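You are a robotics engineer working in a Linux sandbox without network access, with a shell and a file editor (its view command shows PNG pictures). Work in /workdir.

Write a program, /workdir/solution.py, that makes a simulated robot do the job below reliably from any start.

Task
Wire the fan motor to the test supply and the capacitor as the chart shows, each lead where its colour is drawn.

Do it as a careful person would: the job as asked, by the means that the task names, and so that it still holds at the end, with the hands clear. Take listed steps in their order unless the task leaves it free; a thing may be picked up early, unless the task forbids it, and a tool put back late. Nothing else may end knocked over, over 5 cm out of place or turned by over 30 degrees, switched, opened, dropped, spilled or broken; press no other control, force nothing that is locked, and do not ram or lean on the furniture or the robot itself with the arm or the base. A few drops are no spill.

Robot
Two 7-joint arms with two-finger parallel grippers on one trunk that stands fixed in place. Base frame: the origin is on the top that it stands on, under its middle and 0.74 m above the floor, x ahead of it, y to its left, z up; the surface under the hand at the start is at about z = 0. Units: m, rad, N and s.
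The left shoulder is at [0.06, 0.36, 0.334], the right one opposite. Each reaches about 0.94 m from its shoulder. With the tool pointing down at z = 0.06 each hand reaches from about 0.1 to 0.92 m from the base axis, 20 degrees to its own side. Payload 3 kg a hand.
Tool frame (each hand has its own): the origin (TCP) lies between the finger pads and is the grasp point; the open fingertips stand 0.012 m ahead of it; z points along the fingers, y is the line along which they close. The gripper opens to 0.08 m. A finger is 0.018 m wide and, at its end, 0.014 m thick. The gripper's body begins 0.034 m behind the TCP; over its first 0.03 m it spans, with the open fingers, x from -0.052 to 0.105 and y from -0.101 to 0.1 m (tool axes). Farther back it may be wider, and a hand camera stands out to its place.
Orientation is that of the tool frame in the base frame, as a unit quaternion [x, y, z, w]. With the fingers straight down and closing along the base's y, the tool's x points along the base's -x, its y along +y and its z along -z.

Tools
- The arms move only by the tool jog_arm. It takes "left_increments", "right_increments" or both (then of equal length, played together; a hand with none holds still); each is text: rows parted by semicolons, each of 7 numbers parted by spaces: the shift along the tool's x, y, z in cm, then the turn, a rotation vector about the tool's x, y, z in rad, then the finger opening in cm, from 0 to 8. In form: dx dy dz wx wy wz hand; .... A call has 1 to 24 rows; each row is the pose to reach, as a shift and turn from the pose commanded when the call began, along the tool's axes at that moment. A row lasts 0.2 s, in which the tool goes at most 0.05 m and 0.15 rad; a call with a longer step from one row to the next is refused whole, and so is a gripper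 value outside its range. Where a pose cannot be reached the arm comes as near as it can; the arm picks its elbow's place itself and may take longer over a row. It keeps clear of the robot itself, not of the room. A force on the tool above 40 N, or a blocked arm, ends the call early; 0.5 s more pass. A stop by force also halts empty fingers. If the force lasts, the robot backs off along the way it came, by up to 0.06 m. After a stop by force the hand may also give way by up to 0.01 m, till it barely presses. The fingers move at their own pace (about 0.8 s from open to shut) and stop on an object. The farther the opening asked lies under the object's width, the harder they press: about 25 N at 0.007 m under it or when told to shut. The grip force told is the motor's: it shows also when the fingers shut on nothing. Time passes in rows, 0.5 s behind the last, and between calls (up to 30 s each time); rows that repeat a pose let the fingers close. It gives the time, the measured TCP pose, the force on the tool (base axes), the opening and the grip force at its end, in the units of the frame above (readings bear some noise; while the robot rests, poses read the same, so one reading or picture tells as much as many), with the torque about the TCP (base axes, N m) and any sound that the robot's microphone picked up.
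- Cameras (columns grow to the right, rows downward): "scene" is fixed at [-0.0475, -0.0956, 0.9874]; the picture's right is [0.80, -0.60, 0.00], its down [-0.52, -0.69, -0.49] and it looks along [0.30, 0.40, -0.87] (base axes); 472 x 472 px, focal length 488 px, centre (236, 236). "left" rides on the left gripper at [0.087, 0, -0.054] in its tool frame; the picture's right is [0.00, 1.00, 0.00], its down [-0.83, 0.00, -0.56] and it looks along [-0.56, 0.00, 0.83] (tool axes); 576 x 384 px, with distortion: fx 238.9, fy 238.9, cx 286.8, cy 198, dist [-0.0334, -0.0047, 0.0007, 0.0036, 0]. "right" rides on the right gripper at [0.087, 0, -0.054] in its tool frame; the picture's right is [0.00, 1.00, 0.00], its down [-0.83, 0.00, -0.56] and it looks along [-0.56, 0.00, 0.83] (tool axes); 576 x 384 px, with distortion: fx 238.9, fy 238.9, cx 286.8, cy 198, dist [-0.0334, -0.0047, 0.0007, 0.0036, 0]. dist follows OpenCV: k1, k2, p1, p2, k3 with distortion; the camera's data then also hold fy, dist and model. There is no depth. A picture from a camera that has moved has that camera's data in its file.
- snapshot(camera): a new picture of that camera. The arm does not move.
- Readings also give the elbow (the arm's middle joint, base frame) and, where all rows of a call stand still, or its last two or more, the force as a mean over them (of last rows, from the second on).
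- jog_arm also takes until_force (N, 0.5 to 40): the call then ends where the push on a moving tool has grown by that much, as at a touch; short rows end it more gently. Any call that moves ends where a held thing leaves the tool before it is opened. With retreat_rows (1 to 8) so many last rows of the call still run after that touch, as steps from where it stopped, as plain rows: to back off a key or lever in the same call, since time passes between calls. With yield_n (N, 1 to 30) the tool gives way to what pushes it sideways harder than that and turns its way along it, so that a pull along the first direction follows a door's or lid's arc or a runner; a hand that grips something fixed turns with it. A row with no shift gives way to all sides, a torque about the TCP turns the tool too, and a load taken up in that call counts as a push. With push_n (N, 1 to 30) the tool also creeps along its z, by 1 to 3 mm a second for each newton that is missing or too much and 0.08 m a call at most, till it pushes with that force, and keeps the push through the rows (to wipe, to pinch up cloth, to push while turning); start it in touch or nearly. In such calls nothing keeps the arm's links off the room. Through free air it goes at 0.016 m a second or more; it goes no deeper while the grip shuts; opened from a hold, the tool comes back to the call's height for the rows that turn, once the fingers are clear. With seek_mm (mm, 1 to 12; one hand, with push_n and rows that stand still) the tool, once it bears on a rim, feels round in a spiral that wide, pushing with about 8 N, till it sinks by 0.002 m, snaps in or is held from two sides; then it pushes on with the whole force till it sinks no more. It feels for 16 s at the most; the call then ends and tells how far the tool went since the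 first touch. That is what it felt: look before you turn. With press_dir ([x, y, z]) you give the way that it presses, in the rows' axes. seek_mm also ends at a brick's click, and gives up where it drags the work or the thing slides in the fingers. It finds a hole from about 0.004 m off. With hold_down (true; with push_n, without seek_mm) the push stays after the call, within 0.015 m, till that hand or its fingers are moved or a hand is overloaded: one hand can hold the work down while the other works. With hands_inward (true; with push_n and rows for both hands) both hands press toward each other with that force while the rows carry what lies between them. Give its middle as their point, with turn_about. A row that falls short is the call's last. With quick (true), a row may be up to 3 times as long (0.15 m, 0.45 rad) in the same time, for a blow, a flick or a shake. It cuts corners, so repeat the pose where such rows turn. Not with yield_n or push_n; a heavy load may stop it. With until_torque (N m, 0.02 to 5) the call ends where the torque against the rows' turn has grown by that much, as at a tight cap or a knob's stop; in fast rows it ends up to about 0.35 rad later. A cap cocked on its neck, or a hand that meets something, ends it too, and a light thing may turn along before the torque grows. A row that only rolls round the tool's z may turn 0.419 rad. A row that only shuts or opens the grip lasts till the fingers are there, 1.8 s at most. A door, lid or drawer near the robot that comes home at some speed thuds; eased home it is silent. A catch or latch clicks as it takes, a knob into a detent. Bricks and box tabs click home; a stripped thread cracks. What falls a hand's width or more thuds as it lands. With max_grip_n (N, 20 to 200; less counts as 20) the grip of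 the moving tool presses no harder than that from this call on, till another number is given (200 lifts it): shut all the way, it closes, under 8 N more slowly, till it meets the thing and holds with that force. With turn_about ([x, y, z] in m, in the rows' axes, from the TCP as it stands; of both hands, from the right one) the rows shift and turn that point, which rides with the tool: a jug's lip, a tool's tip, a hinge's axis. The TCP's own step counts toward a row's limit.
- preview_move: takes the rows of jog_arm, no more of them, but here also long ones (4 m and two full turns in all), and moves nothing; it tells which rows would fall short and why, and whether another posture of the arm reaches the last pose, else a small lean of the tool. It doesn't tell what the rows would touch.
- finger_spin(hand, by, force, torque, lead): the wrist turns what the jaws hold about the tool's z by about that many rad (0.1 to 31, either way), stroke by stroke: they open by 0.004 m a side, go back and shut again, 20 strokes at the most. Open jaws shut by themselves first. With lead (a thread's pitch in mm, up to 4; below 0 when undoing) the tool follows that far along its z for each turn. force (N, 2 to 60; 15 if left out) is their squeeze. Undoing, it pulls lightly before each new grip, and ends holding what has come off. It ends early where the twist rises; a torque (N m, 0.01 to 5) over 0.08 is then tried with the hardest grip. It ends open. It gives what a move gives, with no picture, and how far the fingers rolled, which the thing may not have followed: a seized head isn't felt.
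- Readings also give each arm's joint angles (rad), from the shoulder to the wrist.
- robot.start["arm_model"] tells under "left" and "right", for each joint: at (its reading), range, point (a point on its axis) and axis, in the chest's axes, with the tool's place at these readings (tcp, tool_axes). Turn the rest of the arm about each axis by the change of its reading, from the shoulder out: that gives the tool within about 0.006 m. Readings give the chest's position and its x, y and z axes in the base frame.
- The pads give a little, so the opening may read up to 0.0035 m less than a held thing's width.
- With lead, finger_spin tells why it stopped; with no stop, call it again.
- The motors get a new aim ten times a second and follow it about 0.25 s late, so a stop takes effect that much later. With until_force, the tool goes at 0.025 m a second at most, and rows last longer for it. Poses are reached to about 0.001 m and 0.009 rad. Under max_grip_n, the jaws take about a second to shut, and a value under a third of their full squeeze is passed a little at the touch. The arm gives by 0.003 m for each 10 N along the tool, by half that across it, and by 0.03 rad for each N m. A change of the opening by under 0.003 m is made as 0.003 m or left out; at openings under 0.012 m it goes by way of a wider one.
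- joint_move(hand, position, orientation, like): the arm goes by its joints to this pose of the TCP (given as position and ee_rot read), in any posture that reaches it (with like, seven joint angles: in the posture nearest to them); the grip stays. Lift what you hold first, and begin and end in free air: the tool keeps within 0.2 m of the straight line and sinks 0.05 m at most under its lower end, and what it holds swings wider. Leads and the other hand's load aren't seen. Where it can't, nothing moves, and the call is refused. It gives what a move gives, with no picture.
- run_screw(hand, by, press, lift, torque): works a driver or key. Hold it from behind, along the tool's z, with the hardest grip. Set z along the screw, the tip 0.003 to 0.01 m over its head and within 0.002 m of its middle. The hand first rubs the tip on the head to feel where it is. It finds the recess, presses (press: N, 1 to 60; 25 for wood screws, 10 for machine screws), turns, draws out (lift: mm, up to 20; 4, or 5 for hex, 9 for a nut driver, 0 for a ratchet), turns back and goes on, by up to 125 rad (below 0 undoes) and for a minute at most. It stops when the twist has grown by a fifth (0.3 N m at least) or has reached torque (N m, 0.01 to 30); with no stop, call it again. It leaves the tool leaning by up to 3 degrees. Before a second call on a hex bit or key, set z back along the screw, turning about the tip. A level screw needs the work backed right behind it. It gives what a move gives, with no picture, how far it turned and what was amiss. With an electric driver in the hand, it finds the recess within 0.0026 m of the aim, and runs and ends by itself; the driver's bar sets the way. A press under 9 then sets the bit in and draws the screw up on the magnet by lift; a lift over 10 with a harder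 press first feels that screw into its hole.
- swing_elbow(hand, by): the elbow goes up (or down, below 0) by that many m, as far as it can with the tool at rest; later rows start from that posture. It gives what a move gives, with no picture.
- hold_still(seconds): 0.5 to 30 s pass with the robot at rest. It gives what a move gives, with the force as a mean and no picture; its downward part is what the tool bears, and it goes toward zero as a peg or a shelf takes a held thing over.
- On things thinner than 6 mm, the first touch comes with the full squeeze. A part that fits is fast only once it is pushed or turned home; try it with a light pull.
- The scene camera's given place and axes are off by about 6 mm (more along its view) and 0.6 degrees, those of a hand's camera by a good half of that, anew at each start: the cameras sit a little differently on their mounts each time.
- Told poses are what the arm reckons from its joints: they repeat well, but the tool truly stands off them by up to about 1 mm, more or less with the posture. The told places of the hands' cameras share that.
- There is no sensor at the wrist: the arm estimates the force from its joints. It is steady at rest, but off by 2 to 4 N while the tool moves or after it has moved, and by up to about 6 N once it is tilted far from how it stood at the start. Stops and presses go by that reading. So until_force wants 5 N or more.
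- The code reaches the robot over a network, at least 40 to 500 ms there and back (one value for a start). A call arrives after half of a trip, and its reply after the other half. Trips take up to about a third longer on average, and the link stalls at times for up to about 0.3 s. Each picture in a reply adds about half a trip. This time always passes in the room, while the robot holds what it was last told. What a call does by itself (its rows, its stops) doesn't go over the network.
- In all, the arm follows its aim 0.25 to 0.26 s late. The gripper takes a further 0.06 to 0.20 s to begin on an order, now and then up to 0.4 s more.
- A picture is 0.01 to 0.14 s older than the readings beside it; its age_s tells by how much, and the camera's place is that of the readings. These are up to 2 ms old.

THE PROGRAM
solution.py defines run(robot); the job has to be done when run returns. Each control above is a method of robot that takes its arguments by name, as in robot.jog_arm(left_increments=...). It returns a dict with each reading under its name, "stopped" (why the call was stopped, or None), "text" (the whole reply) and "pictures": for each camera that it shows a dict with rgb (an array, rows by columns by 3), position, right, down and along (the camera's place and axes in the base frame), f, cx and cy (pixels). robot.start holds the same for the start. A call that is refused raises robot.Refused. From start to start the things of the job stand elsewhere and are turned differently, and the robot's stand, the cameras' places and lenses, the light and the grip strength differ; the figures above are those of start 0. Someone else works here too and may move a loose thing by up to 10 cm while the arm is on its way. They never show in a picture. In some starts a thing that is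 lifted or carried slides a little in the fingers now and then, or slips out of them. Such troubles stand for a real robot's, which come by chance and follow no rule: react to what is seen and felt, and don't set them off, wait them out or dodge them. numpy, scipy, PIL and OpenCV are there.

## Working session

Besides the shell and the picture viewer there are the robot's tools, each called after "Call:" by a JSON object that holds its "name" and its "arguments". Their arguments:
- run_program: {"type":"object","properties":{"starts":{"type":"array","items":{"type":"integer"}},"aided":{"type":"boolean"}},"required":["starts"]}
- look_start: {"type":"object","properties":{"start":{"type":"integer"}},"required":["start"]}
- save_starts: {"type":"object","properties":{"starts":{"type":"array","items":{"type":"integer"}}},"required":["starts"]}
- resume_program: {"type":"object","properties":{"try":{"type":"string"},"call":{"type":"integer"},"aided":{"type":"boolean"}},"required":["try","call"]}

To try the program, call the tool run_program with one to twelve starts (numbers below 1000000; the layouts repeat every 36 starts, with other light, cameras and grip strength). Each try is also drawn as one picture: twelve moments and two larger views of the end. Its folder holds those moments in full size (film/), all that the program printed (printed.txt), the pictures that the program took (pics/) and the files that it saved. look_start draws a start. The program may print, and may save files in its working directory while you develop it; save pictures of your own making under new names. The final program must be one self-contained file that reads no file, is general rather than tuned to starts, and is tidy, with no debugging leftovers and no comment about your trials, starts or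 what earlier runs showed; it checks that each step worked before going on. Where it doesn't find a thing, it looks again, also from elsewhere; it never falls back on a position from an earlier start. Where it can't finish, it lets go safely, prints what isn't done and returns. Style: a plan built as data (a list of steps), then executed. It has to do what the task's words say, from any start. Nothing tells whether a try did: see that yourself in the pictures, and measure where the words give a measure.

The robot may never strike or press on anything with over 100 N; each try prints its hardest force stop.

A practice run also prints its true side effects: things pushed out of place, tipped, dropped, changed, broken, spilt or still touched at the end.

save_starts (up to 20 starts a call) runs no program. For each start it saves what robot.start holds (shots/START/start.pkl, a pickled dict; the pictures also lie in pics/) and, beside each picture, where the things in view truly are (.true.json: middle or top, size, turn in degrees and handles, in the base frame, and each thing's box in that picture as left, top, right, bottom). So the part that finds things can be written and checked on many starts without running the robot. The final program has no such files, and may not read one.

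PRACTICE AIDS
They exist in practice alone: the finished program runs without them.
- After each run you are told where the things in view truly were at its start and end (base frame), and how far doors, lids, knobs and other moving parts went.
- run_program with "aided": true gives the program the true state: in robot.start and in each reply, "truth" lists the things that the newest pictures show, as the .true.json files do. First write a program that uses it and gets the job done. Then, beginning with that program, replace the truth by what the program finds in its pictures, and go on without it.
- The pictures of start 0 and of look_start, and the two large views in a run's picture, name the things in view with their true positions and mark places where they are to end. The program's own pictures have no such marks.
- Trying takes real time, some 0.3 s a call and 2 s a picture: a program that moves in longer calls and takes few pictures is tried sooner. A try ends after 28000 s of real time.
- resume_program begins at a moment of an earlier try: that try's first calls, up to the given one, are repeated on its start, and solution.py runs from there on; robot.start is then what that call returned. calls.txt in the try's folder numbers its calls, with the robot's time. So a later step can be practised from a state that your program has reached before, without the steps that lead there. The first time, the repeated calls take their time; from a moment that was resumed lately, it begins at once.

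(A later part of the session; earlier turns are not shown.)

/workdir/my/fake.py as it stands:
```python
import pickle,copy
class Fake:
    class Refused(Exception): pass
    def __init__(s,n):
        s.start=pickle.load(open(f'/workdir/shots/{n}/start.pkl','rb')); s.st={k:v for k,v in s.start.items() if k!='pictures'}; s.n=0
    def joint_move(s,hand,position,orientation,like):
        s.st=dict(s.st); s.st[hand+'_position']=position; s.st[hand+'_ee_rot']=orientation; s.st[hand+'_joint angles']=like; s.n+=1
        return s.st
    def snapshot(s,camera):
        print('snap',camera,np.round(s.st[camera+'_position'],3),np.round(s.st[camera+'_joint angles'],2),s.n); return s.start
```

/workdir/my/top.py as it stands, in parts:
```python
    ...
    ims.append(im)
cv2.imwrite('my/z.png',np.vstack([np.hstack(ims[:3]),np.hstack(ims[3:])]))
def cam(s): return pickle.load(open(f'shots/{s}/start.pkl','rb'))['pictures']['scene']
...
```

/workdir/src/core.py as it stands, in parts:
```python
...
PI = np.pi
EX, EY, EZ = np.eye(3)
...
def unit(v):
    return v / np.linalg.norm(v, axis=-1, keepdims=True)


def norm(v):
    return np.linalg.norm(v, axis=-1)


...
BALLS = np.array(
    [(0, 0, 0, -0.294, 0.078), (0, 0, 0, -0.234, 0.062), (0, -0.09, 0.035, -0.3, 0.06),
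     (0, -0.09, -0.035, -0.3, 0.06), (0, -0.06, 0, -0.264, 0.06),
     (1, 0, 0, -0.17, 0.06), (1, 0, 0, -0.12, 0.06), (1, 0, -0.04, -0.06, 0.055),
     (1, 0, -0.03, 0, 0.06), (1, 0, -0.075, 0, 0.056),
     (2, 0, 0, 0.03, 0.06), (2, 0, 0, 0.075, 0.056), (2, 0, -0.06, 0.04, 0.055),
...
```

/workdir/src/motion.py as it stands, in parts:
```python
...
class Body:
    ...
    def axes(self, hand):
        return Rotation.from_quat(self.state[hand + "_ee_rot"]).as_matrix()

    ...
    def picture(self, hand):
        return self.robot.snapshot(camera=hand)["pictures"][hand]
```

Call:
{"name": "run_program", "arguments": {"starts": [0,1,2,3,4,5,6,7,8,9,10,11]}}

```text
start 0: the program ran to its end; ended at 31 s after 23 calls; force stops 0; side effects: none; picture: runs/007_start0/film.png
truly, at the start (base frame, m): red patch lead middle [0.27, 0.87, 0.003]; red plug middle [0.258, 0.757, 0.007], turned -173.0 degrees; red plug middle [0.31, 0.764, 0.007], turned -173.0 degrees; yellow patch lead middle [0.097, -0.016, 0.003]; yellow plug middle [0.117, 0.096, 0.007], turned -23.0 degrees; yellow plug middle [0.165, 0.076, 0.007], turned -23.0 degrees; blue patch lead middle [0.25, 0.132, 0.003]; blue plug middle [0.178, 0.214, 0.007], turned 37.0 degrees; blue plug middle [0.219, 0.245, 0.007], turned 37.0 degrees
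truly, at the end (base frame, m): yellow patch lead middle [0.097, -0.016, 0.003]; yellow plug middle [0.117, 0.096, 0.007], turned -23.0 degrees; yellow plug middle [0.165, 0.076, 0.007], turned -23.0 degrees; blue patch lead middle [0.25, 0.132, 0.003]; blue plug middle [0.178, 0.214, 0.007], turned 37.0 degrees; blue plug middle [0.219, 0.245, 0.007], turned 37.0 degrees; slot wedge middle [0.246, -0.185, 0.039], turned -90.0 degrees; slot wedge middle [0.246, -0.221, 0.039], turned -90.0 degrees; slot wedge middle [0.246, -0.257, 0.039], turned -90.0 degrees; slot wedge middle [0.246, -0.293, 0.039], turned -90.0 degrees; slot wedge middle [0.246, -0.329, 0.039], turned -90.0 degrees; slot wedge middle [0.246, -0.365, 0.039], turned -90.0 degrees

start 1: the program ran to its end; ended at 29 s after 23 calls; force stops 0; side effects: none; picture: runs/007_start1/film.png
truly, at the start (base frame, m): black patch lead middle [0.101, 0.829, 0.003]; black plug middle [0.025, 0.738, 0.007], turned 157.0 degrees; black plug middle [0.117, 0.707, 0.007], turned 173.0 degrees; red patch lead middle [0.125, 0.795, 0.004]; red plug middle [0.184, 0.69, 0.007], turned -141.0 degrees; red plug middle [0.217, 0.736, 0.007], turned -139.0 degrees; yellow patch lead middle [0.171, 0.14, 0.003]; yellow plug middle [0.088, 0.217, 0.007], turned 34.0 degrees; yellow plug middle [0.131, 0.246, 0.007], turned 34.0 degrees; blue patch lead middle [0.378, -0.011, 0.003]; blue plug middle [0.298, 0.071, 0.007], turned 31.0 degrees; blue plug middle [0.342, 0.098, 0.007], turned 31.0 degrees
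truly, at the end (base frame, m): yellow patch lead middle [0.171, 0.14, 0.003]; yellow plug middle [0.088, 0.217, 0.007], turned 34.0 degrees; yellow plug middle [0.131, 0.246, 0.007], turned 34.0 degrees; blue patch lead middle [0.378, -0.011, 0.003]; blue plug middle [0.298, 0.071, 0.007], turned 31.0 degrees; blue plug middle [0.342, 0.098, 0.007], turned 31.0 degrees; slot wedge middle [0.246, -0.185, 0.039], turned -90.0 degrees; slot wedge middle [0.246, -0.221, 0.039], turned -90.0 degrees; slot wedge middle [0.246, -0.257, 0.039], turned -90.0 degrees; slot wedge middle [0.246, -0.293, 0.039], turned -90.0 degrees; slot wedge middle [0.246, -0.329, 0.039], turned -90.0 degrees; slot wedge middle [0.246, -0.365, 0.039], turned -90.0 degrees

start 2: the program ran to its end; ended at 37 s after 25 calls; force stops 0; side effects: none; picture: runs/007_start2/film.png
truly, at the start (base frame, m): black patch lead middle [0.085, 0.726, 0.003]; black plug middle [0.12, 0.618, 0.007], turned -149.0 degrees; black plug middle [0.164, 0.644, 0.007], turned -149.0 degrees; red patch lead middle [0.332, 0.803, 0.003]; red plug middle [0.394, 0.707, 0.007], turned -160.0 degrees; yellow patch lead middle [0.116, -0.057, 0.003]; yellow plug middle [0.147, 0.053, 0.007], turned -3.0 degrees; blue patch lead middle [0.201, -0.024, 0.003]; blue plug middle [0.192, 0.09, 0.007], turned -9.0 degrees; blue plug middle [0.244, 0.082, 0.007], turned -9.0 degrees
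truly, at the end (base frame, m): black plug middle [0.12, 0.618, 0.007], turned -149.0 degrees; red patch lead middle [0.332, 0.803, 0.003]; yellow patch lead middle [0.116, -0.057, 0.003]; yellow plug middle [0.095, 0.055, 0.007], turned -3.0 degrees; yellow plug middle [0.147, 0.053, 0.007], turned -3.0 degrees; blue patch lead middle [0.201, -0.024, 0.003]; blue plug middle [0.192, 0.09, 0.007], turned -9.0 degrees; blue plug middle [0.244, 0.082, 0.007], turned -9.0 degrees; slot wedge middle [0.246, -0.235, 0.039], turned -90.0 degrees; slot wedge middle [0.246, -0.271, 0.039], turned -90.0 degrees; slot wedge middle [0.246, -0.307, 0.039], turned -90.0 degrees; slot wedge middle [0.246, -0.343, 0.039], turned -90.0 degrees; slot wedge middle [0.246, -0.379, 0.039], turned -90.0 degrees

start 3: the program ran to its end; ended at 37 s after 23 calls; force stops 0; side effects: none; picture: runs/007_start3/film.png
truly, at the start (base frame, m): black patch lead middle [0.034, 0.794, 0.003]; black plug middle [0.057, 0.682, 0.007], turned -156.0 degrees; black plug middle [0.104, 0.704, 0.007], turned -156.0 degrees; red patch lead middle [0.466, 0.865, 0.003]; red plug middle [0.382, 0.788, 0.007], turned 146.0 degrees; red plug middle [0.425, 0.758, 0.007], turned 146.0 degrees; yellow patch lead middle [0.128, 0.006, 0.003]; blue patch lead middle [0.336, 0.007, 0.003]; blue plug middle [0.287, 0.11, 0.007], turned 12.0 degrees; blue plug middle [0.338, 0.121, 0.007], turned 12.0 degrees
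truly, at the end (base frame, m): yellow patch lead middle [0.128, 0.006, 0.003]; yellow plug middle [0.175, 0.11, 0.007], turned -38.0 degrees; yellow plug middle [0.217, 0.078, 0.007], turned -38.0 degrees; blue patch lead middle [0.336, 0.007, 0.003]; blue plug middle [0.287, 0.11, 0.007], turned 12.0 degrees; blue plug middle [0.338, 0.121, 0.007], turned 12.0 degrees; slot wedge middle [0.246, -0.185, 0.039], turned -90.0 degrees; slot wedge middle [0.246, -0.221, 0.039], turned -90.0 degrees; slot wedge middle [0.246, -0.257, 0.039], turned -90.0 degrees; slot wedge middle [0.246, -0.293, 0.039], turned -90.0 degrees; slot wedge middle [0.246, -0.329, 0.039], turned -90.0 degrees; slot wedge middle [0.246, -0.365, 0.039], turned -90.0 degrees

start 4: the program ran to its end; ended at 33 s after 25 calls; force stops 0; side effects: none; picture: runs/007_start4/film.png
truly, at the start (base frame, m): red patch lead middle [0.312, 0.795, 0.003]; red plug middle [0.298, 0.682, 0.007], turned -174.0 degrees; red plug middle [0.35, 0.688, 0.007], turned -174.0 degrees; yellow patch lead middle [0.118, 0.056, 0.003]; yellow plug middle [0.157, 0.163, 0.007], turned -7.0 degrees; blue patch lead middle [0.267, -0.04, 0.003]; blue plug middle [0.307, 0.066, 0.007], turned -34.0 degrees; blue plug middle [0.35, 0.037, 0.007], turned -34.0 degrees
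truly, at the end (base frame, m): black plug middle [0.108, 0.591, 0.007], turned 151.0 degrees; red patch lead middle [0.312, 0.795, 0.003]; yellow patch lead middle [0.118, 0.056, 0.003]; yellow plug middle [0.106, 0.169, 0.007], turned -7.0 degrees; yellow plug middle [0.157, 0.163, 0.007], turned -7.0 degrees; blue patch lead middle [0.267, -0.04, 0.003]; blue plug middle [0.307, 0.066, 0.007], turned -34.0 degrees; blue plug middle [0.35, 0.037, 0.007], turned -34.0 degrees; slot wedge middle [0.196, -0.235, 0.039], turned -90.0 degrees; slot wedge middle [0.196, -0.271, 0.039], turned -90.0 degrees

start 5: the program ran to its end; ended at 35 s after 25 calls; force stops 0; side effects: none; picture: runs/007_start5/film.png
truly, at the start (base frame, m): black patch lead middle [0.111, 0.849, 0.003]; black plug middle [0.102, 0.735, 0.007], turned -171.0 degrees; black plug middle [0.154, 0.744, 0.007], turned -171.0 degrees; red patch lead middle [0.399, 0.865, 0.003]; red plug middle [0.39, 0.751, 0.007], turned -171.0 degrees; red plug middle [0.442, 0.759, 0.007], turned -171.0 degrees; blue patch lead middle [0.264, -0.008, 0.003]; blue plug middle [0.3, 0.1, 0.007], turned -32.0 degrees; blue plug middle [0.344, 0.073, 0.007], turned -32.0 degrees
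truly, at the end (base frame, m): black patch lead middle [0.111, 0.849, 0.003]; black plug middle [0.102, 0.735, 0.007], turned -171.0 degrees; black plug middle [0.154, 0.744, 0.007], turned -171.0 degrees; red patch lead middle [0.399, 0.865, 0.003]; red plug middle [0.39, 0.751, 0.007], turned -171.0 degrees; red plug middle [0.442, 0.759, 0.007], turned -171.0 degrees; yellow patch lead middle [0.159, 0.1, 0.003]; yellow plug middle [0.094, 0.193, 0.007], turned 22.0 degrees; yellow plug middle [0.142, 0.212, 0.007], turned 22.0 degrees; blue patch lead middle [0.264, -0.008, 0.003]; blue plug middle [0.3, 0.1, 0.007], turned -32.0 degrees; blue plug middle [0.344, 0.073, 0.007], turned -32.0 degrees; slot wedge middle [0.246, -0.185, 0.039], turned -90.0 degrees; slot wedge middle [0.246, -0.221, 0.039], turned -90.0 degrees; slot wedge middle [0.246, -0.257, 0.039], turned -90.0 degrees; slot wedge middle [0.246, -0.293, 0.039], turned -90.0 degrees

start 6: the program ran to its end; ended at 37 s after 24 calls; force stops 0; side effects: none; picture: runs/007_start6/film.png
truly, at the start (base frame, m): black patch lead middle [0.178, 0.784, 0.003]; black plug middle [0.117, 0.688, 0.007], turned 161.0 degrees; black plug middle [0.166, 0.671, 0.007], turned 161.0 degrees; red patch lead middle [0.428, 0.875, 0.003]; red plug middle [0.36, 0.783, 0.007], turned 157.0 degrees; red plug middle [0.408, 0.763, 0.007], turned 157.0 degrees; yellow patch lead middle [0.252, 0.045, 0.003]; yellow plug middle [0.177, 0.131, 0.007], turned 28.0 degrees; yellow plug middle [0.223, 0.155, 0.007], turned 28.0 degrees; blue patch lead middle [0.345, -0.033, 0.003]; blue plug middle [0.366, 0.079, 0.007], turned -24.0 degrees; blue plug middle [0.413, 0.058, 0.007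], turned -24.0 degrees
truly, at the end (base frame, m): yellow patch lead middle [0.252, 0.045, 0.003]; yellow plug middle [0.177, 0.131, 0.007], turned 28.0 degrees; yellow plug middle [0.223, 0.155, 0.007], turned 28.0 degrees; blue patch lead middle [0.345, -0.033, 0.003]; blue plug middle [0.366, 0.079, 0.007], turned -24.0 degrees; blue plug middle [0.413, 0.058, 0.007], turned -24.0 degrees; slot wedge middle [0.246, -0.185, 0.039], turned -90.0 degrees; slot wedge middle [0.246, -0.221, 0.039], turned -90.0 degrees; slot wedge middle [0.246, -0.257, 0.039], turned -90.0 degrees; slot wedge middle [0.246, -0.293, 0.039], turned -90.0 degrees; slot wedge middle [0.246, -0.329, 0.039], turned -90.0 degrees; slot wedge middle [0.246, -0.365, 0.039], turned -90.0 degrees

start 7: the program ran to its end; ended at 34 s after 23 calls; force stops 0; side effects: none; picture: runs/007_start7/film.png
truly, at the start (base frame, m): black patch lead middle [0.17, 0.741, 0.003]; red patch lead middle [0.347, 0.89, 0.003]; yellow patch lead middle [0.145, -0.023, 0.003]; yellow plug middle [0.133, 0.09, 0.007], turned -7.0 degrees; yellow plug middle [0.185, 0.084, 0.007], turned -7.0 degrees; blue patch lead middle [0.288, 0.008, 0.003]; blue plug middle [0.3, 0.121, 0.007], turned -19.0 degrees; blue plug middle [0.349, 0.104, 0.007], turned -19.0 degrees
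truly, at the end (base frame, m): yellow patch lead middle [0.145, -0.023, 0.003]; yellow plug middle [0.133, 0.09, 0.007], turned -7.0 degrees; yellow plug middle [0.185, 0.084, 0.007], turned -7.0 degrees; blue patch lead middle [0.288, 0.008, 0.003]; blue plug middle [0.3, 0.121, 0.007], turned -19.0 degrees; blue plug middle [0.349, 0.104, 0.007], turned -19.0 degrees; slot wedge middle [0.246, -0.185, 0.039], turned -90.0 degrees; slot wedge middle [0.246, -0.221, 0.039], turned -90.0 degrees; slot wedge middle [0.246, -0.257, 0.039], turned -90.0 degrees; slot wedge middle [0.246, -0.293, 0.039], turned -90.0 degrees; slot wedge middle [0.246, -0.329, 0.039], turned -90.0 degrees; slot wedge middle [0.246, -0.365, 0.039], turned -90.0 degrees

start 8: the program ran to its end; ended at 37 s after 24 calls; force stops 0; side effects: none; picture: runs/007_start8/film.png
truly, at the start (base frame, m): black patch lead middle [0.199, 0.724, 0.003]; black plug middle [0.127, 0.636, 0.007], turned 154.0 degrees; black plug middle [0.173, 0.613, 0.007], turned 154.0 degrees; red patch lead middle [0.332, 0.898, 0.003]; red plug middle [0.311, 0.786, 0.007], turned -178.0 degrees; red plug middle [0.363, 0.788, 0.007], turned -178.0 degrees; yellow patch lead middle [0.241, -0.013, 0.003]; yellow plug middle [0.161, 0.067, 0.007], turned 32.0 degrees; yellow plug middle [0.205, 0.095, 0.007], turned 32.0 degrees; blue patch lead middle [0.368, -0.001, 0.003]; blue plug middle [0.329, 0.106, 0.007], turned 7.0 degrees; blue plug middle [0.381, 0.112, 0.007], turned 7.0 degrees
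truly, at the end (base frame, m): black patch lead middle [0.199, 0.724, 0.003]; black plug middle [0.127, 0.636, 0.007], turned 154.0 degrees; black plug middle [0.173, 0.613, 0.007], turned 154.0 degrees; red patch lead middle [0.332, 0.898, 0.003]; red plug middle [0.311, 0.786, 0.007], turned -178.0 degrees; red plug middle [0.363, 0.788, 0.007], turned -178.0 degrees; yellow patch lead middle [0.241, -0.013, 0.003]; yellow plug middle [0.161, 0.067, 0.007], turned 32.0 degrees; yellow plug middle [0.205, 0.095, 0.007], turned 32.0 degrees; blue patch lead middle [0.368, -0.001, 0.003]; blue plug middle [0.329, 0.106, 0.007], turned 7.0 degrees; blue plug middle [0.381, 0.112, 0.007], turned 7.0 degrees; slot wedge middle [0.246, -0.185, 0.039], turned -90.0 degrees; slot wedge middle [0.246, -0.221, 0.039], turned -90.0 degrees; slot wedge middle [0.246, -0.257, 0.039], turned -90.0 degrees; slot wedge middle [0.246, -0.293, 0.039], turned -90.0 degrees

start 9: the program ran to its end; ended at 34 s after 26 calls; force stops 0; side effects: none; picture: runs/007_start9/film.png
truly, at the start (base frame, m): black patch lead middle [0.247, 0.79, 0.003]; red patch lead middle [0.36, 0.88, 0.003]; red plug middle [0.331, 0.77, 0.007], turned 179.0 degrees; red plug middle [0.383, 0.769, 0.007], turned 179.0 degrees; yellow patch lead middle [0.193, -0.01, 0.003]; blue patch lead middle [0.164, 0.116, 0.003]
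truly, at the end (base frame, m): yellow patch lead middle [0.193, -0.01, 0.003]; yellow plug middle [0.165, 0.101, 0.007], turned 0.0 degrees; yellow plug middle [0.218, 0.101, 0.007], turned 1.0 degrees; blue patch lead middle [0.164, 0.116, 0.003]; blue plug middle [0.161, 0.23, 0.007], turned -12.0 degrees; blue plug middle [0.212, 0.219, 0.007], turned -12.0 degrees; slot wedge middle [0.246, -0.185, 0.039], turned -90.0 degrees; slot wedge middle [0.246, -0.221, 0.039], turned -90.0 degrees; slot wedge middle [0.246, -0.257, 0.039], turned -90.0 degrees; slot wedge middle [0.246, -0.293, 0.039], turned -90.0 degrees; slot wedge middle [0.246, -0.329, 0.039], turned -90.0 degrees; slot wedge middle [0.246, -0.365, 0.039], turned -90.0 degrees

start 10: the program ran to its end; ended at 41 s after 26 calls; force stops 0; side effects: none; picture: runs/007_start10/film.png
truly, at the start (base frame, m): red patch lead middle [0.354, 0.88, 0.003]; red plug middle [0.349, 0.766, 0.007], turned -169.0 degrees; yellow patch lead middle [0.093, 0.113, 0.003]; yellow plug middle [0.099, 0.227, 0.007], turned -16.0 degrees; yellow plug middle [0.149, 0.212, 0.007], turned -16.0 degrees; blue patch lead middle [0.235, 0.015, 0.003]; blue plug middle [0.199, 0.123, 0.007], turned 5.0 degrees; blue plug middle [0.251, 0.128, 0.007], turned 5.0 degrees
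truly, at the end (base frame, m): yellow patch lead middle [0.093, 0.113, 0.003]; yellow plug middle [0.099, 0.227, 0.007], turned -16.0 degrees; yellow plug middle [0.149, 0.212, 0.007], turned -16.0 degrees; blue patch lead middle [0.235, 0.015, 0.003]; blue plug middle [0.199, 0.123, 0.007], turned 5.0 degrees; blue plug middle [0.251, 0.128, 0.007], turned 5.0 degrees; slot wedge middle [0.196, -0.135, 0.039], turned -90.0 degrees; slot wedge middle [0.196, -0.171, 0.039], turned -90.0 degrees; slot wedge middle [0.196, -0.207, 0.039], turned -90.0 degrees; slot wedge middle [0.196, -0.243, 0.039], turned -90.0 degrees; pump stator leaflet middle [0.509, -0.455, 0.133], turned -90.0 degrees; slot wedge middle [0.196, -0.279, 0.039], turned -90.0 degrees

start 11: the program ran to its end; ended at 33 s after 26 calls; force stops 0; side effects: none; picture: runs/007_start11/film.png
truly, at the start (base frame, m): black patch lead middle [0.243, 0.85, 0.003]; red patch lead middle [0.392, 0.786, 0.003]; red plug middle [0.393, 0.672, 0.007], turned -166.0 degrees; red plug middle [0.443, 0.684, 0.007], turned -166.0 degrees; yellow patch lead middle [0.107, 0.019, 0.003]; yellow plug middle [0.053, 0.119, 0.007], turned 15.0 degrees; yellow plug middle [0.103, 0.133, 0.007], turned 16.0 degrees; blue patch lead middle [0.295, -0.067, 0.003]; blue plug middle [0.292, 0.047, 0.007], turned -12.0 degrees; blue plug middle [0.343, 0.037, 0.007], turned -12.0 degrees
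truly, at the end (base frame, m): yellow patch lead middle [0.107, 0.019, 0.003]; yellow plug middle [0.053, 0.119, 0.007], turned 15.0 degrees; yellow plug middle [0.103, 0.133, 0.007], turned 16.0 degrees; blue patch lead middle [0.295, -0.067, 0.003]; blue plug middle [0.292, 0.047, 0.007], turned -12.0 degrees; blue plug middle [0.343, 0.037, 0.007], turned -12.0 degrees; slot wedge middle [0.246, -0.235, 0.039], turned -90.0 degrees; slot wedge middle [0.246, -0.271, 0.039], turned -90.0 degrees; slot wedge middle [0.246, -0.307, 0.039], turned -90.0 degrees; slot wedge middle [0.246, -0.343, 0.039], turned -90.0 degrees; slot wedge middle [0.246, -0.379, 0.039], turned -90.0 degrees
```

```bash
cd /workdir
cat > src/vision.py <<'E'


# ---------------------------------------------------------------- pictures

class View:
    """A hand camera's picture; mount corrects the camera's told place and axes."""

    def __init__(self, picture, mount=np.zeros(6)):
        self.rgb = np.asarray(picture["rgb"], np.float32)
        self.told_axes = Rotation.from_matrix(np.array([picture[k] for k in ("right", "down", "along")]).T).as_matrix()
        self.told_position = np.array(picture["position"], float)
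        self.focal = np.array([picture["f"], picture.get("fy", picture["f"])])
        self.centre = np.array([picture["cx"], picture["cy"]]) - 0.5
        self.lens = np.array(picture.get("dist", np.zeros(5)), float)
        self.correct(mount)

    def correct(self, mount):
        self.position = self.told_position + self.told_axes @ mount[:3]
        self.axes = self.told_axes @ Rotation.from_rotvec(mount[3:]).as_matrix()

    def bend(self, xy):
        k1, k2, p1, p2, k3 = self.lens
        x, y = xy[..., 0], xy[..., 1]
        r2 = np.minimum(x * x + y * y, 3.0)
        k = 1 + r2 * (k1 + r2 * (k2 + r2 * k3))
        return np.stack([x * k + 2 * p1 * x * y + p2 * (r2 + 2 * x * x),
                         y * k + 2 * p2 * x * y + p1 * (r2 + 2 * y * y)], -1)

    def project(self, points):
        local = (points - self.position) @ self.axes
        return self.bend(local[..., :2] / np.maximum(local[..., 2:], 1e-4)) * self.focal + self.centre

    def rays(self, pixels):
        bent = (np.asarray(pixels, float) - self.centre) / self.focal
        xy = bent.copy()
        for _ in range(10):
            xy += bent - self.bend(xy)
        return np.concatenate([xy, np.ones_like(xy[..., :1])], -1) @ self.axes.T

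    def on_plane(self, pixels, point, normal):
        rays = self.rays(pixels)
        return self.position + rays * ((point - self.position) @ normal / (rays @ normal))[..., None]

    def sample(self, image, points, outside=np.nan):
        """The image's values where the points show in it."""
        pixels = np.clip(self.project(points), -10, 5000).astype(np.float32)
        flat = pixels.reshape(-1, 2)
        flat = np.resize(flat, (len(flat) // 1000 + 1, 1000, 2))
        values = cv2.remap(image, flat, None, cv2.INTER_LINEAR, borderValue=(outside,) * 3)
        count = pixels.size // 2
        return values.reshape((-1,) + image.shape[2:])[:count].reshape(pixels.shape[:-1] + image.shape[2:])


# ---------------------------------------------------------------- sockets

RING = 0.010
SOCKET_HEIGHT = 0.043


def circle(radius, count, normal=EX):
    angle = np.arange(count) * 2 * PI / count
    return radius * (np.cos(angle)[:, None] * np.cross(EZ, normal) + np.sin(angle)[:, None] * EZ)


def whiteness(view):
    return np.log(view.rgb[..., 0] + view.rgb[..., 1] + 12)


def fit_ring(view, guess, normal=EX, reach=0.003):
    """The middle and radius of a socket's pale ring in the plane through the guess, and how much of it shows."""
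    image = whiteness(view)
    spokes = circle(1.0, 48, normal)
    middle, radius = guess.copy(), RING
    for span in (reach, 0.0015):
        radii = radius + np.arange(-span - 0.001, span + 0.001, 0.0001)
        values = np.nan_to_num(view.sample(image, middle + spokes[:, None] * radii[:, None]), nan=9.0)
        slope = -ndimage.gaussian_filter1d(np.exp(values), 4, axis=1, order=1)[:, 10:-10]
        peak = slope.argmax(1) + 10
        rows = np.arange(len(spokes))
        clear = (values[rows, peak - 10] - values[rows, peak + 9] > 0.25) & (values.max(1) < 8)
        if clear.sum() < 12:
            return None
        design, found = np.c_[spokes[clear] @ np.cross(EZ, normal), spokes[clear, 2], np.ones(clear.sum())], radii[peak][clear]
        weight = np.ones(len(found))
        for scale in (0.001, 0.0007, 0.0005, 0.0003, 0.0003, 0.0003):
            fit = np.linalg.lstsq(design * weight[:, None], found * weight, rcond=None)[0]
            weight = 1 / (1 + ((design @ fit - found) / scale) ** 2)
        middle, radius = middle + fit[0] * np.cross(EZ, normal) + fit[1] * EZ, fit[2]
    return middle, radius, (np.abs(design @ fit - found) < 0.0005).sum() / len(spokes)


def find_rings(view, low, high):
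    """Pale rings with a dark hole on upright faces that look toward the robot, between two corners."""
    image = whiteness(view)
    x, y = np.meshgrid(np.arange(low[0], high[0], 0.001), np.arange(low[1], high[1], 0.001), indexing="ij")
    spots = np.stack([x, y, np.full_like(x, SOCKET_HEIGHT)], -1)
    pale = np.sort(view.sample(image, spots[:, :, None] + circle(0.65 * RING, 12)), -1)[..., 1]
    around = np.sort(view.sample(image, spots[:, :, None] + circle(1.3 * RING, 12)), -1)[..., -3]
    score = np.nan_to_num(np.minimum(pale - around, 1.5 * (pale - view.sample(image, spots))))
    score[-unit(view.position - spots)[..., 0] < 0.3] = 0
    rings = []
    for spot in spots[(score == ndimage.maximum_filter(score, 15)) & (score > 0.2)]:
        ring = fit_ring(view, spot)
        if ring and ring[2] > 0.6 and abs(ring[1] / RING - 1) < 0.2 and all(norm(ring[0] - r[0]) > 0.01 for r in rings):
            rings.append(ring)
    return rings
E
cat > my/dev.py <<'E'
import glob,json,sys,time,pickle,os
for f in ('src/core','src/motion','src/vision'): exec(open(f'/workdir/{f}.py').read())
np.set_printoptions(precision=4,suppress=True,linewidth=170)
def load(f):
    d=json.load(open(f[:-4]+'.json')); d['rgb']=cv2.imread(f)[:,:,::-1]; return d
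def pics(run,cam='left'): return [f for f in sorted(glob.glob(f'/workdir/runs/{run}/pics/*_{cam}.png')) if '/000_' not in f]
E
cat > my/t.py <<'E'
exec(open('/workdir/my/dev.py').read())
for s in range(12):
    obs=[];V=[]
    for f in pics(f'007_start{s}')[1:6]:
        v=View(load(f)); r=find_rings(v,(.15,.08),(.34,.78)); V.append(v)
        obs+=[(len(V)-1,x[0],v.project(x[0]),x[1]) for x in r]
    ys=sorted([o[1][1] for o in obs],reverse=True); cl=[ys[0]]
    for y in ys:
        if cl[-1]-y>.022: cl.append(y)
    idx=[int(np.argmin([abs(c-.004-o[1][1]) for c in cl])) for o in obs]
    P0=np.array([np.mean([o[1] for o,i in zip(obs,idx) if i==k],0) for k in range(len(cl))])
    def res(x):
        for v in V: v.correct(x[:6])
        P=x[6:].reshape(-1,3)
        return np.r_[np.concatenate([(V[o[0]].project(P[i])-o[2])/.4 for o,i in zip(obs,idx)]),x[:3]/.003,x[3:6]/.005,(P-P0).ravel()/.05]
    r=least_squares(res,np.r_[np.zeros(6),P0.ravel()],x_scale=.001); P=r.x[6:].reshape(-1,3)
    cov=np.linalg.inv(r.jac.T@r.jac)
    print(s,np.bincount([o[0] for o in obs]),np.bincount(idx),'rms',round(np.std(r.fun[:2*len(obs)])*.4,2),'mount',(r.x[:6]*1000).round(1),'sd',(np.sqrt(np.diag(cov))[:6]*1000).round(1))
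    for k in range(3): print('    ',(P[:,k]*1000).round(1))
    print('     r',np.mean([o[3]*norm(P[i]-V[o[0]].position)/norm(o[1]-V[o[0]].told_position) for o,i in zip(obs,idx)]).round(5))
E
python3 my/t.py
```

```text
0 [6 6 7 4 4] [2 3 3 3 5 5 3 2 1] rms 0.11 mount [ 4.   0.3  5.   1.1  4.5 -1.7] sd [1.7 2.5 1.7 2.5 3.2 1.4]
     [260.7 260.1 259.9 260.  260.2 260.2 259.6 258.7 270.7]
     [665.  625.1 550.3 510.2 470.  430.  245.  205.  181.3]
     [44.4 44.7 44.9 44.9 44.7 44.7 45.1 45.7 38.8]
     r 0.00949
1 [6 6 8 3 5] [3 3 4 3 4 5 3 3] rms 0.07 mount [-2.7 -0.3 -4.8  5.6 -1.5  4.8] sd [1.4 2.4 1.2 2.  3.1 1.3]
     [261.  261.  260.6 260.4 260.1 260.  259.  258.6]
     [663.8 623.7 548.6 508.3 468.4 428.2 243.9 204.1]
     [40.1 40.1 40.3 40.4 40.7 40.6 41.5 41.8]
     r 0.00947
2 [6 6 6 3 4] [3 3 3 3 4 5 2 2] rms 0.08 mount [-3.9  0.1 -2.8  4.8 -0.6 -1.9] sd [1.3 1.1 1.3 3.2 3.3 1.3]
     [261.3 261.5 261.6 261.7 261.4 261.7 263.2 262.9]
     [613.7 573.6 498.6 458.5 418.7 378.4 194.6 154.4]
     [44.6 44.6 44.8 44.8 45.  44.9 43.3 43.5]
     r 0.00962
3 [6 6 6 2 3] [3 3 3 3 3 4 2 2] rms 0.08 mount [ 0.8 -0.   0.7 -0.2  5.3  2.9] sd [2.1 2.5 1.8 3.  3.2 1.4]
     [262.5 262.6 262.7 262.4 262.6 262.9 266.5 266.3]
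     [662.2 622.2 547.2 507.2 467.  426.6 246.  205.6]
     [46.6 46.5 46.4 46.6 46.3 46.  43.1 43.2]
     r 0.00971
4 [0 6 6 3 3] [2 2 2 2 2 4 2 2] rms 0.06 mount [-2.4 -1.1 -1.6 -0.4 -1.2  2.5] sd [1.9 2.8 2.7 3.8 3.8 3.6]
     [210.8 210.9 210.3 209.5 209.6 211.5 212.8 212.5]
     [613.  573.2 499.3 460.4 420.6 377.8 195.7 155.7]
     [41.7 41.5 42.  42.6 42.2 40.7 39.6 40.1]
     r 0.00951
5 [6 6 7 3 5] [3 3 3 4 4 5 3 2] rms 0.09 mount [-2.  -0.2 -0.2  1.1 -1.7  1.5] sd [1.5 2.5 1.4 2.2 3.  1.3]
     [260.4 260.3 260.1 260.3 260.  260.  260.2 259.5]
     [665.3 625.3 550.5 510.3 470.5 430.5 245.4 205.1]
     [42.  41.9 41.9 41.7 41.8 41.7 41.4 41.9]
     r 0.00954
6 [6 6 6 2 3] [3 3 3 3 3 4 2 2] rms 0.07 mount [-1.  -0.1  1.1  1.4 -0.2  5.6] sd [2.  2.5 1.8 3.  3.2 1.4]
     [261.8 261.6 261.5 261.6 261.5 261.  261.5 261.3]
     [662.8 622.9 548.  507.7 467.8 428.1 245.5 205.5]
     [42.2 42.3 42.4 42.3 42.5 42.6 42.  42.1]
     r 0.00982
7 [7 7 7 2 4] [3 3 3 3 4 4 4 3] rms 0.12 mount [ 2.4 -1.6  2.3  1.8 -7.6  6. ] sd [1.2 0.7 1.  2.1 2.8 1.2]
     [261.  260.8 260.1 260.1 259.3 259.4 258.5 258.5]
     [664.5 624.5 549.8 509.6 470.2 430.2 244.9 205.3]
     [41.5 41.6 42.  41.8 42.4 42.2 42.4 42. ]
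     r 0.00942
8 [4 6 7 3 4] [2 2 3 3 4 5 3 2] rms 0.1 mount [-0.5  0.1  0.6  0.2  2.7  7. ] sd [1.6 2.7 1.6 2.6 3.3 1.6]
     [259.7 259.3 259.5 259.3 259.2 259.3 259.  259.1]
     [663.8 623.8 548.8 508.8 468.8 428.6 243.7 203.9]
     [39.7 39.9 39.5 39.7 39.6 39.5 39.7 39.5]
     r 0.00963
9 [5 6 6 2 3] [2 3 3 3 3 4 2 2] rms 0.07 mount [ 0.8 -0.3  3.1 -3.3  0.9 -3.5] sd [2.  2.7 1.9 3.1 3.3 1.5]
     [260.8 260.4 259.9 259.7 259.5 259.8 257.9 258.2]
     [666.  625.9 551.  510.8 470.7 430.2 243.8 204.3]
     [40.8 41.  41.2 41.2 41.2 40.8 42.3 41.9]
     r 0.00983
10 [0 6 7 2 2] [1 2 2 2 2 2 3 3] rms 0.06 mount [-1.8 -0.9 -1.6  0.5 -1.7  3.3] sd [1.8 2.8 2.7 3.9 4.2 3.8]
     [210.5 210.4 210.3 210.1 209.9 209.6 210.1 209.9]
     [715.2 675.3 600.6 560.6 520.8 481.2 295.6 255.4]
     [41.4 41.3 41.1 41.  41.  41.  39.8 39.7]
     r 0.00959
11 [6 6 6 2 3] [3 3 3 3 4 3 2 2] rms 0.11 mount [ 2.4 -0.7  2.8  1.6 -1.2 -2.8] sd [2.  2.6 1.8 3.1 3.2 1.4]
     [259.2 259.1 258.8 258.9 258.9 258.5 255.8 255.9]
     [614.7 574.8 500.3 460.1 420.3 380.8 194.5 155.4]
     [41.6 41.4 41.6 41.5 41.4 41.8 44.1 43.9]
     r 0.00966
```

```bash
cd /workdir; cat > my/off.py <<'E'
import pickle, numpy as np, cv2, collections
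def top(s):
    c=pickle.load(open(f'shots/{s}/start.pkl','rb'))['pictures']['scene']
    x,y=np.meshgrid(np.arange(.75,-.15,-.005),np.arange(1.1,-.4,-.005),indexing='ij'); v=np.stack([x,y,0*x],-1)-c['position']; z=v@c['along']
    im=cv2.remap(c['rgb'].astype('f4'),(c['cx']+c['f']*(v@c['right'])/z).astype('f4'),(c['cy']+c['f']*(v@c['down'])/z).astype('f4'),1)
    m=(im[...,0]>1.15*im[...,2])&(im[...,0]<1.5*im[...,1])&(im[...,0]<2.2*im[...,2])&(im.sum(2)<420)
    m=cv2.erode(m.astype('u1'),np.ones((5,5))).astype('f4'); g=np.log(im.sum(2)+10)
    b=lambda k:cv2.GaussianBlur(g*m,(0,0),k)/(cv2.GaussianBlur(m,(0,0),k)+1e-6)
    return np.clip(b(1)-b(5),-.1,.1)*m
T=[top(s) for s in range(36)]; ref=T[0]+T[3]+T[5]+T[6]+T[7]+T[8]+T[9]
D=collections.defaultdict(list)
for s in range(36):
    r=cv2.matchTemplate(cv2.copyMakeBorder(T[s],25,25,25,25,0),ref,cv2.TM_CCORR_NORMED); i,j=np.unravel_index(r.argmax(),r.shape)
    D[(round(-(i-25)*.005/.05)*.05,round(-(j-25)*.005/.05)*.05)].append(s)
    if r.max()<.25: print('weak',s,r.max(),(i-25)*-.005,(j-25)*-.005)
for k in sorted(D): print(k,D[k])
E
python3 my/off.py
```

```text
weak 1 0.18497363 -0.0 0.01
weak 13 0.24884349 -0.015 0.01
weak 29 0.16871057 -0.055 0.06
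(-0.05, -0.05) [4]
(-0.05, 0.0) [32]
(-0.05, 0.05) [10, 27, 29]
(0.0, -0.05) [2, 11, 25]
(0.0, 0.0) [0, 1, 3, 5, 6, 7, 8, 9, 12, 13, 14, 15, 16, 17, 18, 19, 20, 21, 22, 23, 24, 26, 28, 30, 31, 33, 34, 35]
```

```bash
cd /workdir
cat > my/t.py <<'E'
exec(open('/workdir/my/dev.py').read())
m=np.array([-2.,-.2,-.2,1.1,-1.7,1.5])/1000
F=pics('007_start5'); V=[View(load(f),m) for f in F]
def rect(v,o,a,b,na,nb,k=.0005):
    P=np.array(o)+np.arange(nb)[:,None,None]*k*np.array(b)+np.arange(na)[None,:,None]*k*np.array(a)
    im=v.sample(v.rgb,P,0)[...,::-1]; im=np.ascontiguousarray((255*(im/255)**.65).astype('u1'))
    for i in range(0,na,40): im[::5,i]=(0,255,0); cv2.putText(im,'%.2f'%(np.array(o)@np.abs(a)+i*k*sum(a)),(i,nb-3),0,.33,(0,255,0))
    for i in range(0,nb,40): im[i,::5]=(0,255,0); cv2.putText(im,'%.2f'%(np.array(o)@np.abs(b)+i*k*sum(b)),(0,i+9),0,.33,(0,255,0))
    return im
a=np.hstack([rect(V[3],(.26,.74,.16),(0,-1,0),(0,0,-1),760,340),rect(V[5],(.26,.32,.16),(0,-1,0),(0,0,-1),400,340)])
b=np.hstack([rect(V[1],(.44,.74,.13),(0,-1,0),(-1,0,0),760,400),rect(V[6],(.44,.32,.085),(0,-1,0),(-1,0,0),400,400)])
c=np.hstack([rect(V[1],(.44,.74,.085),(0,-1,0),(-1,0,0),760,400),rect(V[6],(.44,.32,.0),(0,-1,0),(-1,0,0),400,400)])
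cv2.imwrite('my/z.png',np.vstack([a,b,c]))
E
python3 my/t.py
```

```text
(no output)
```

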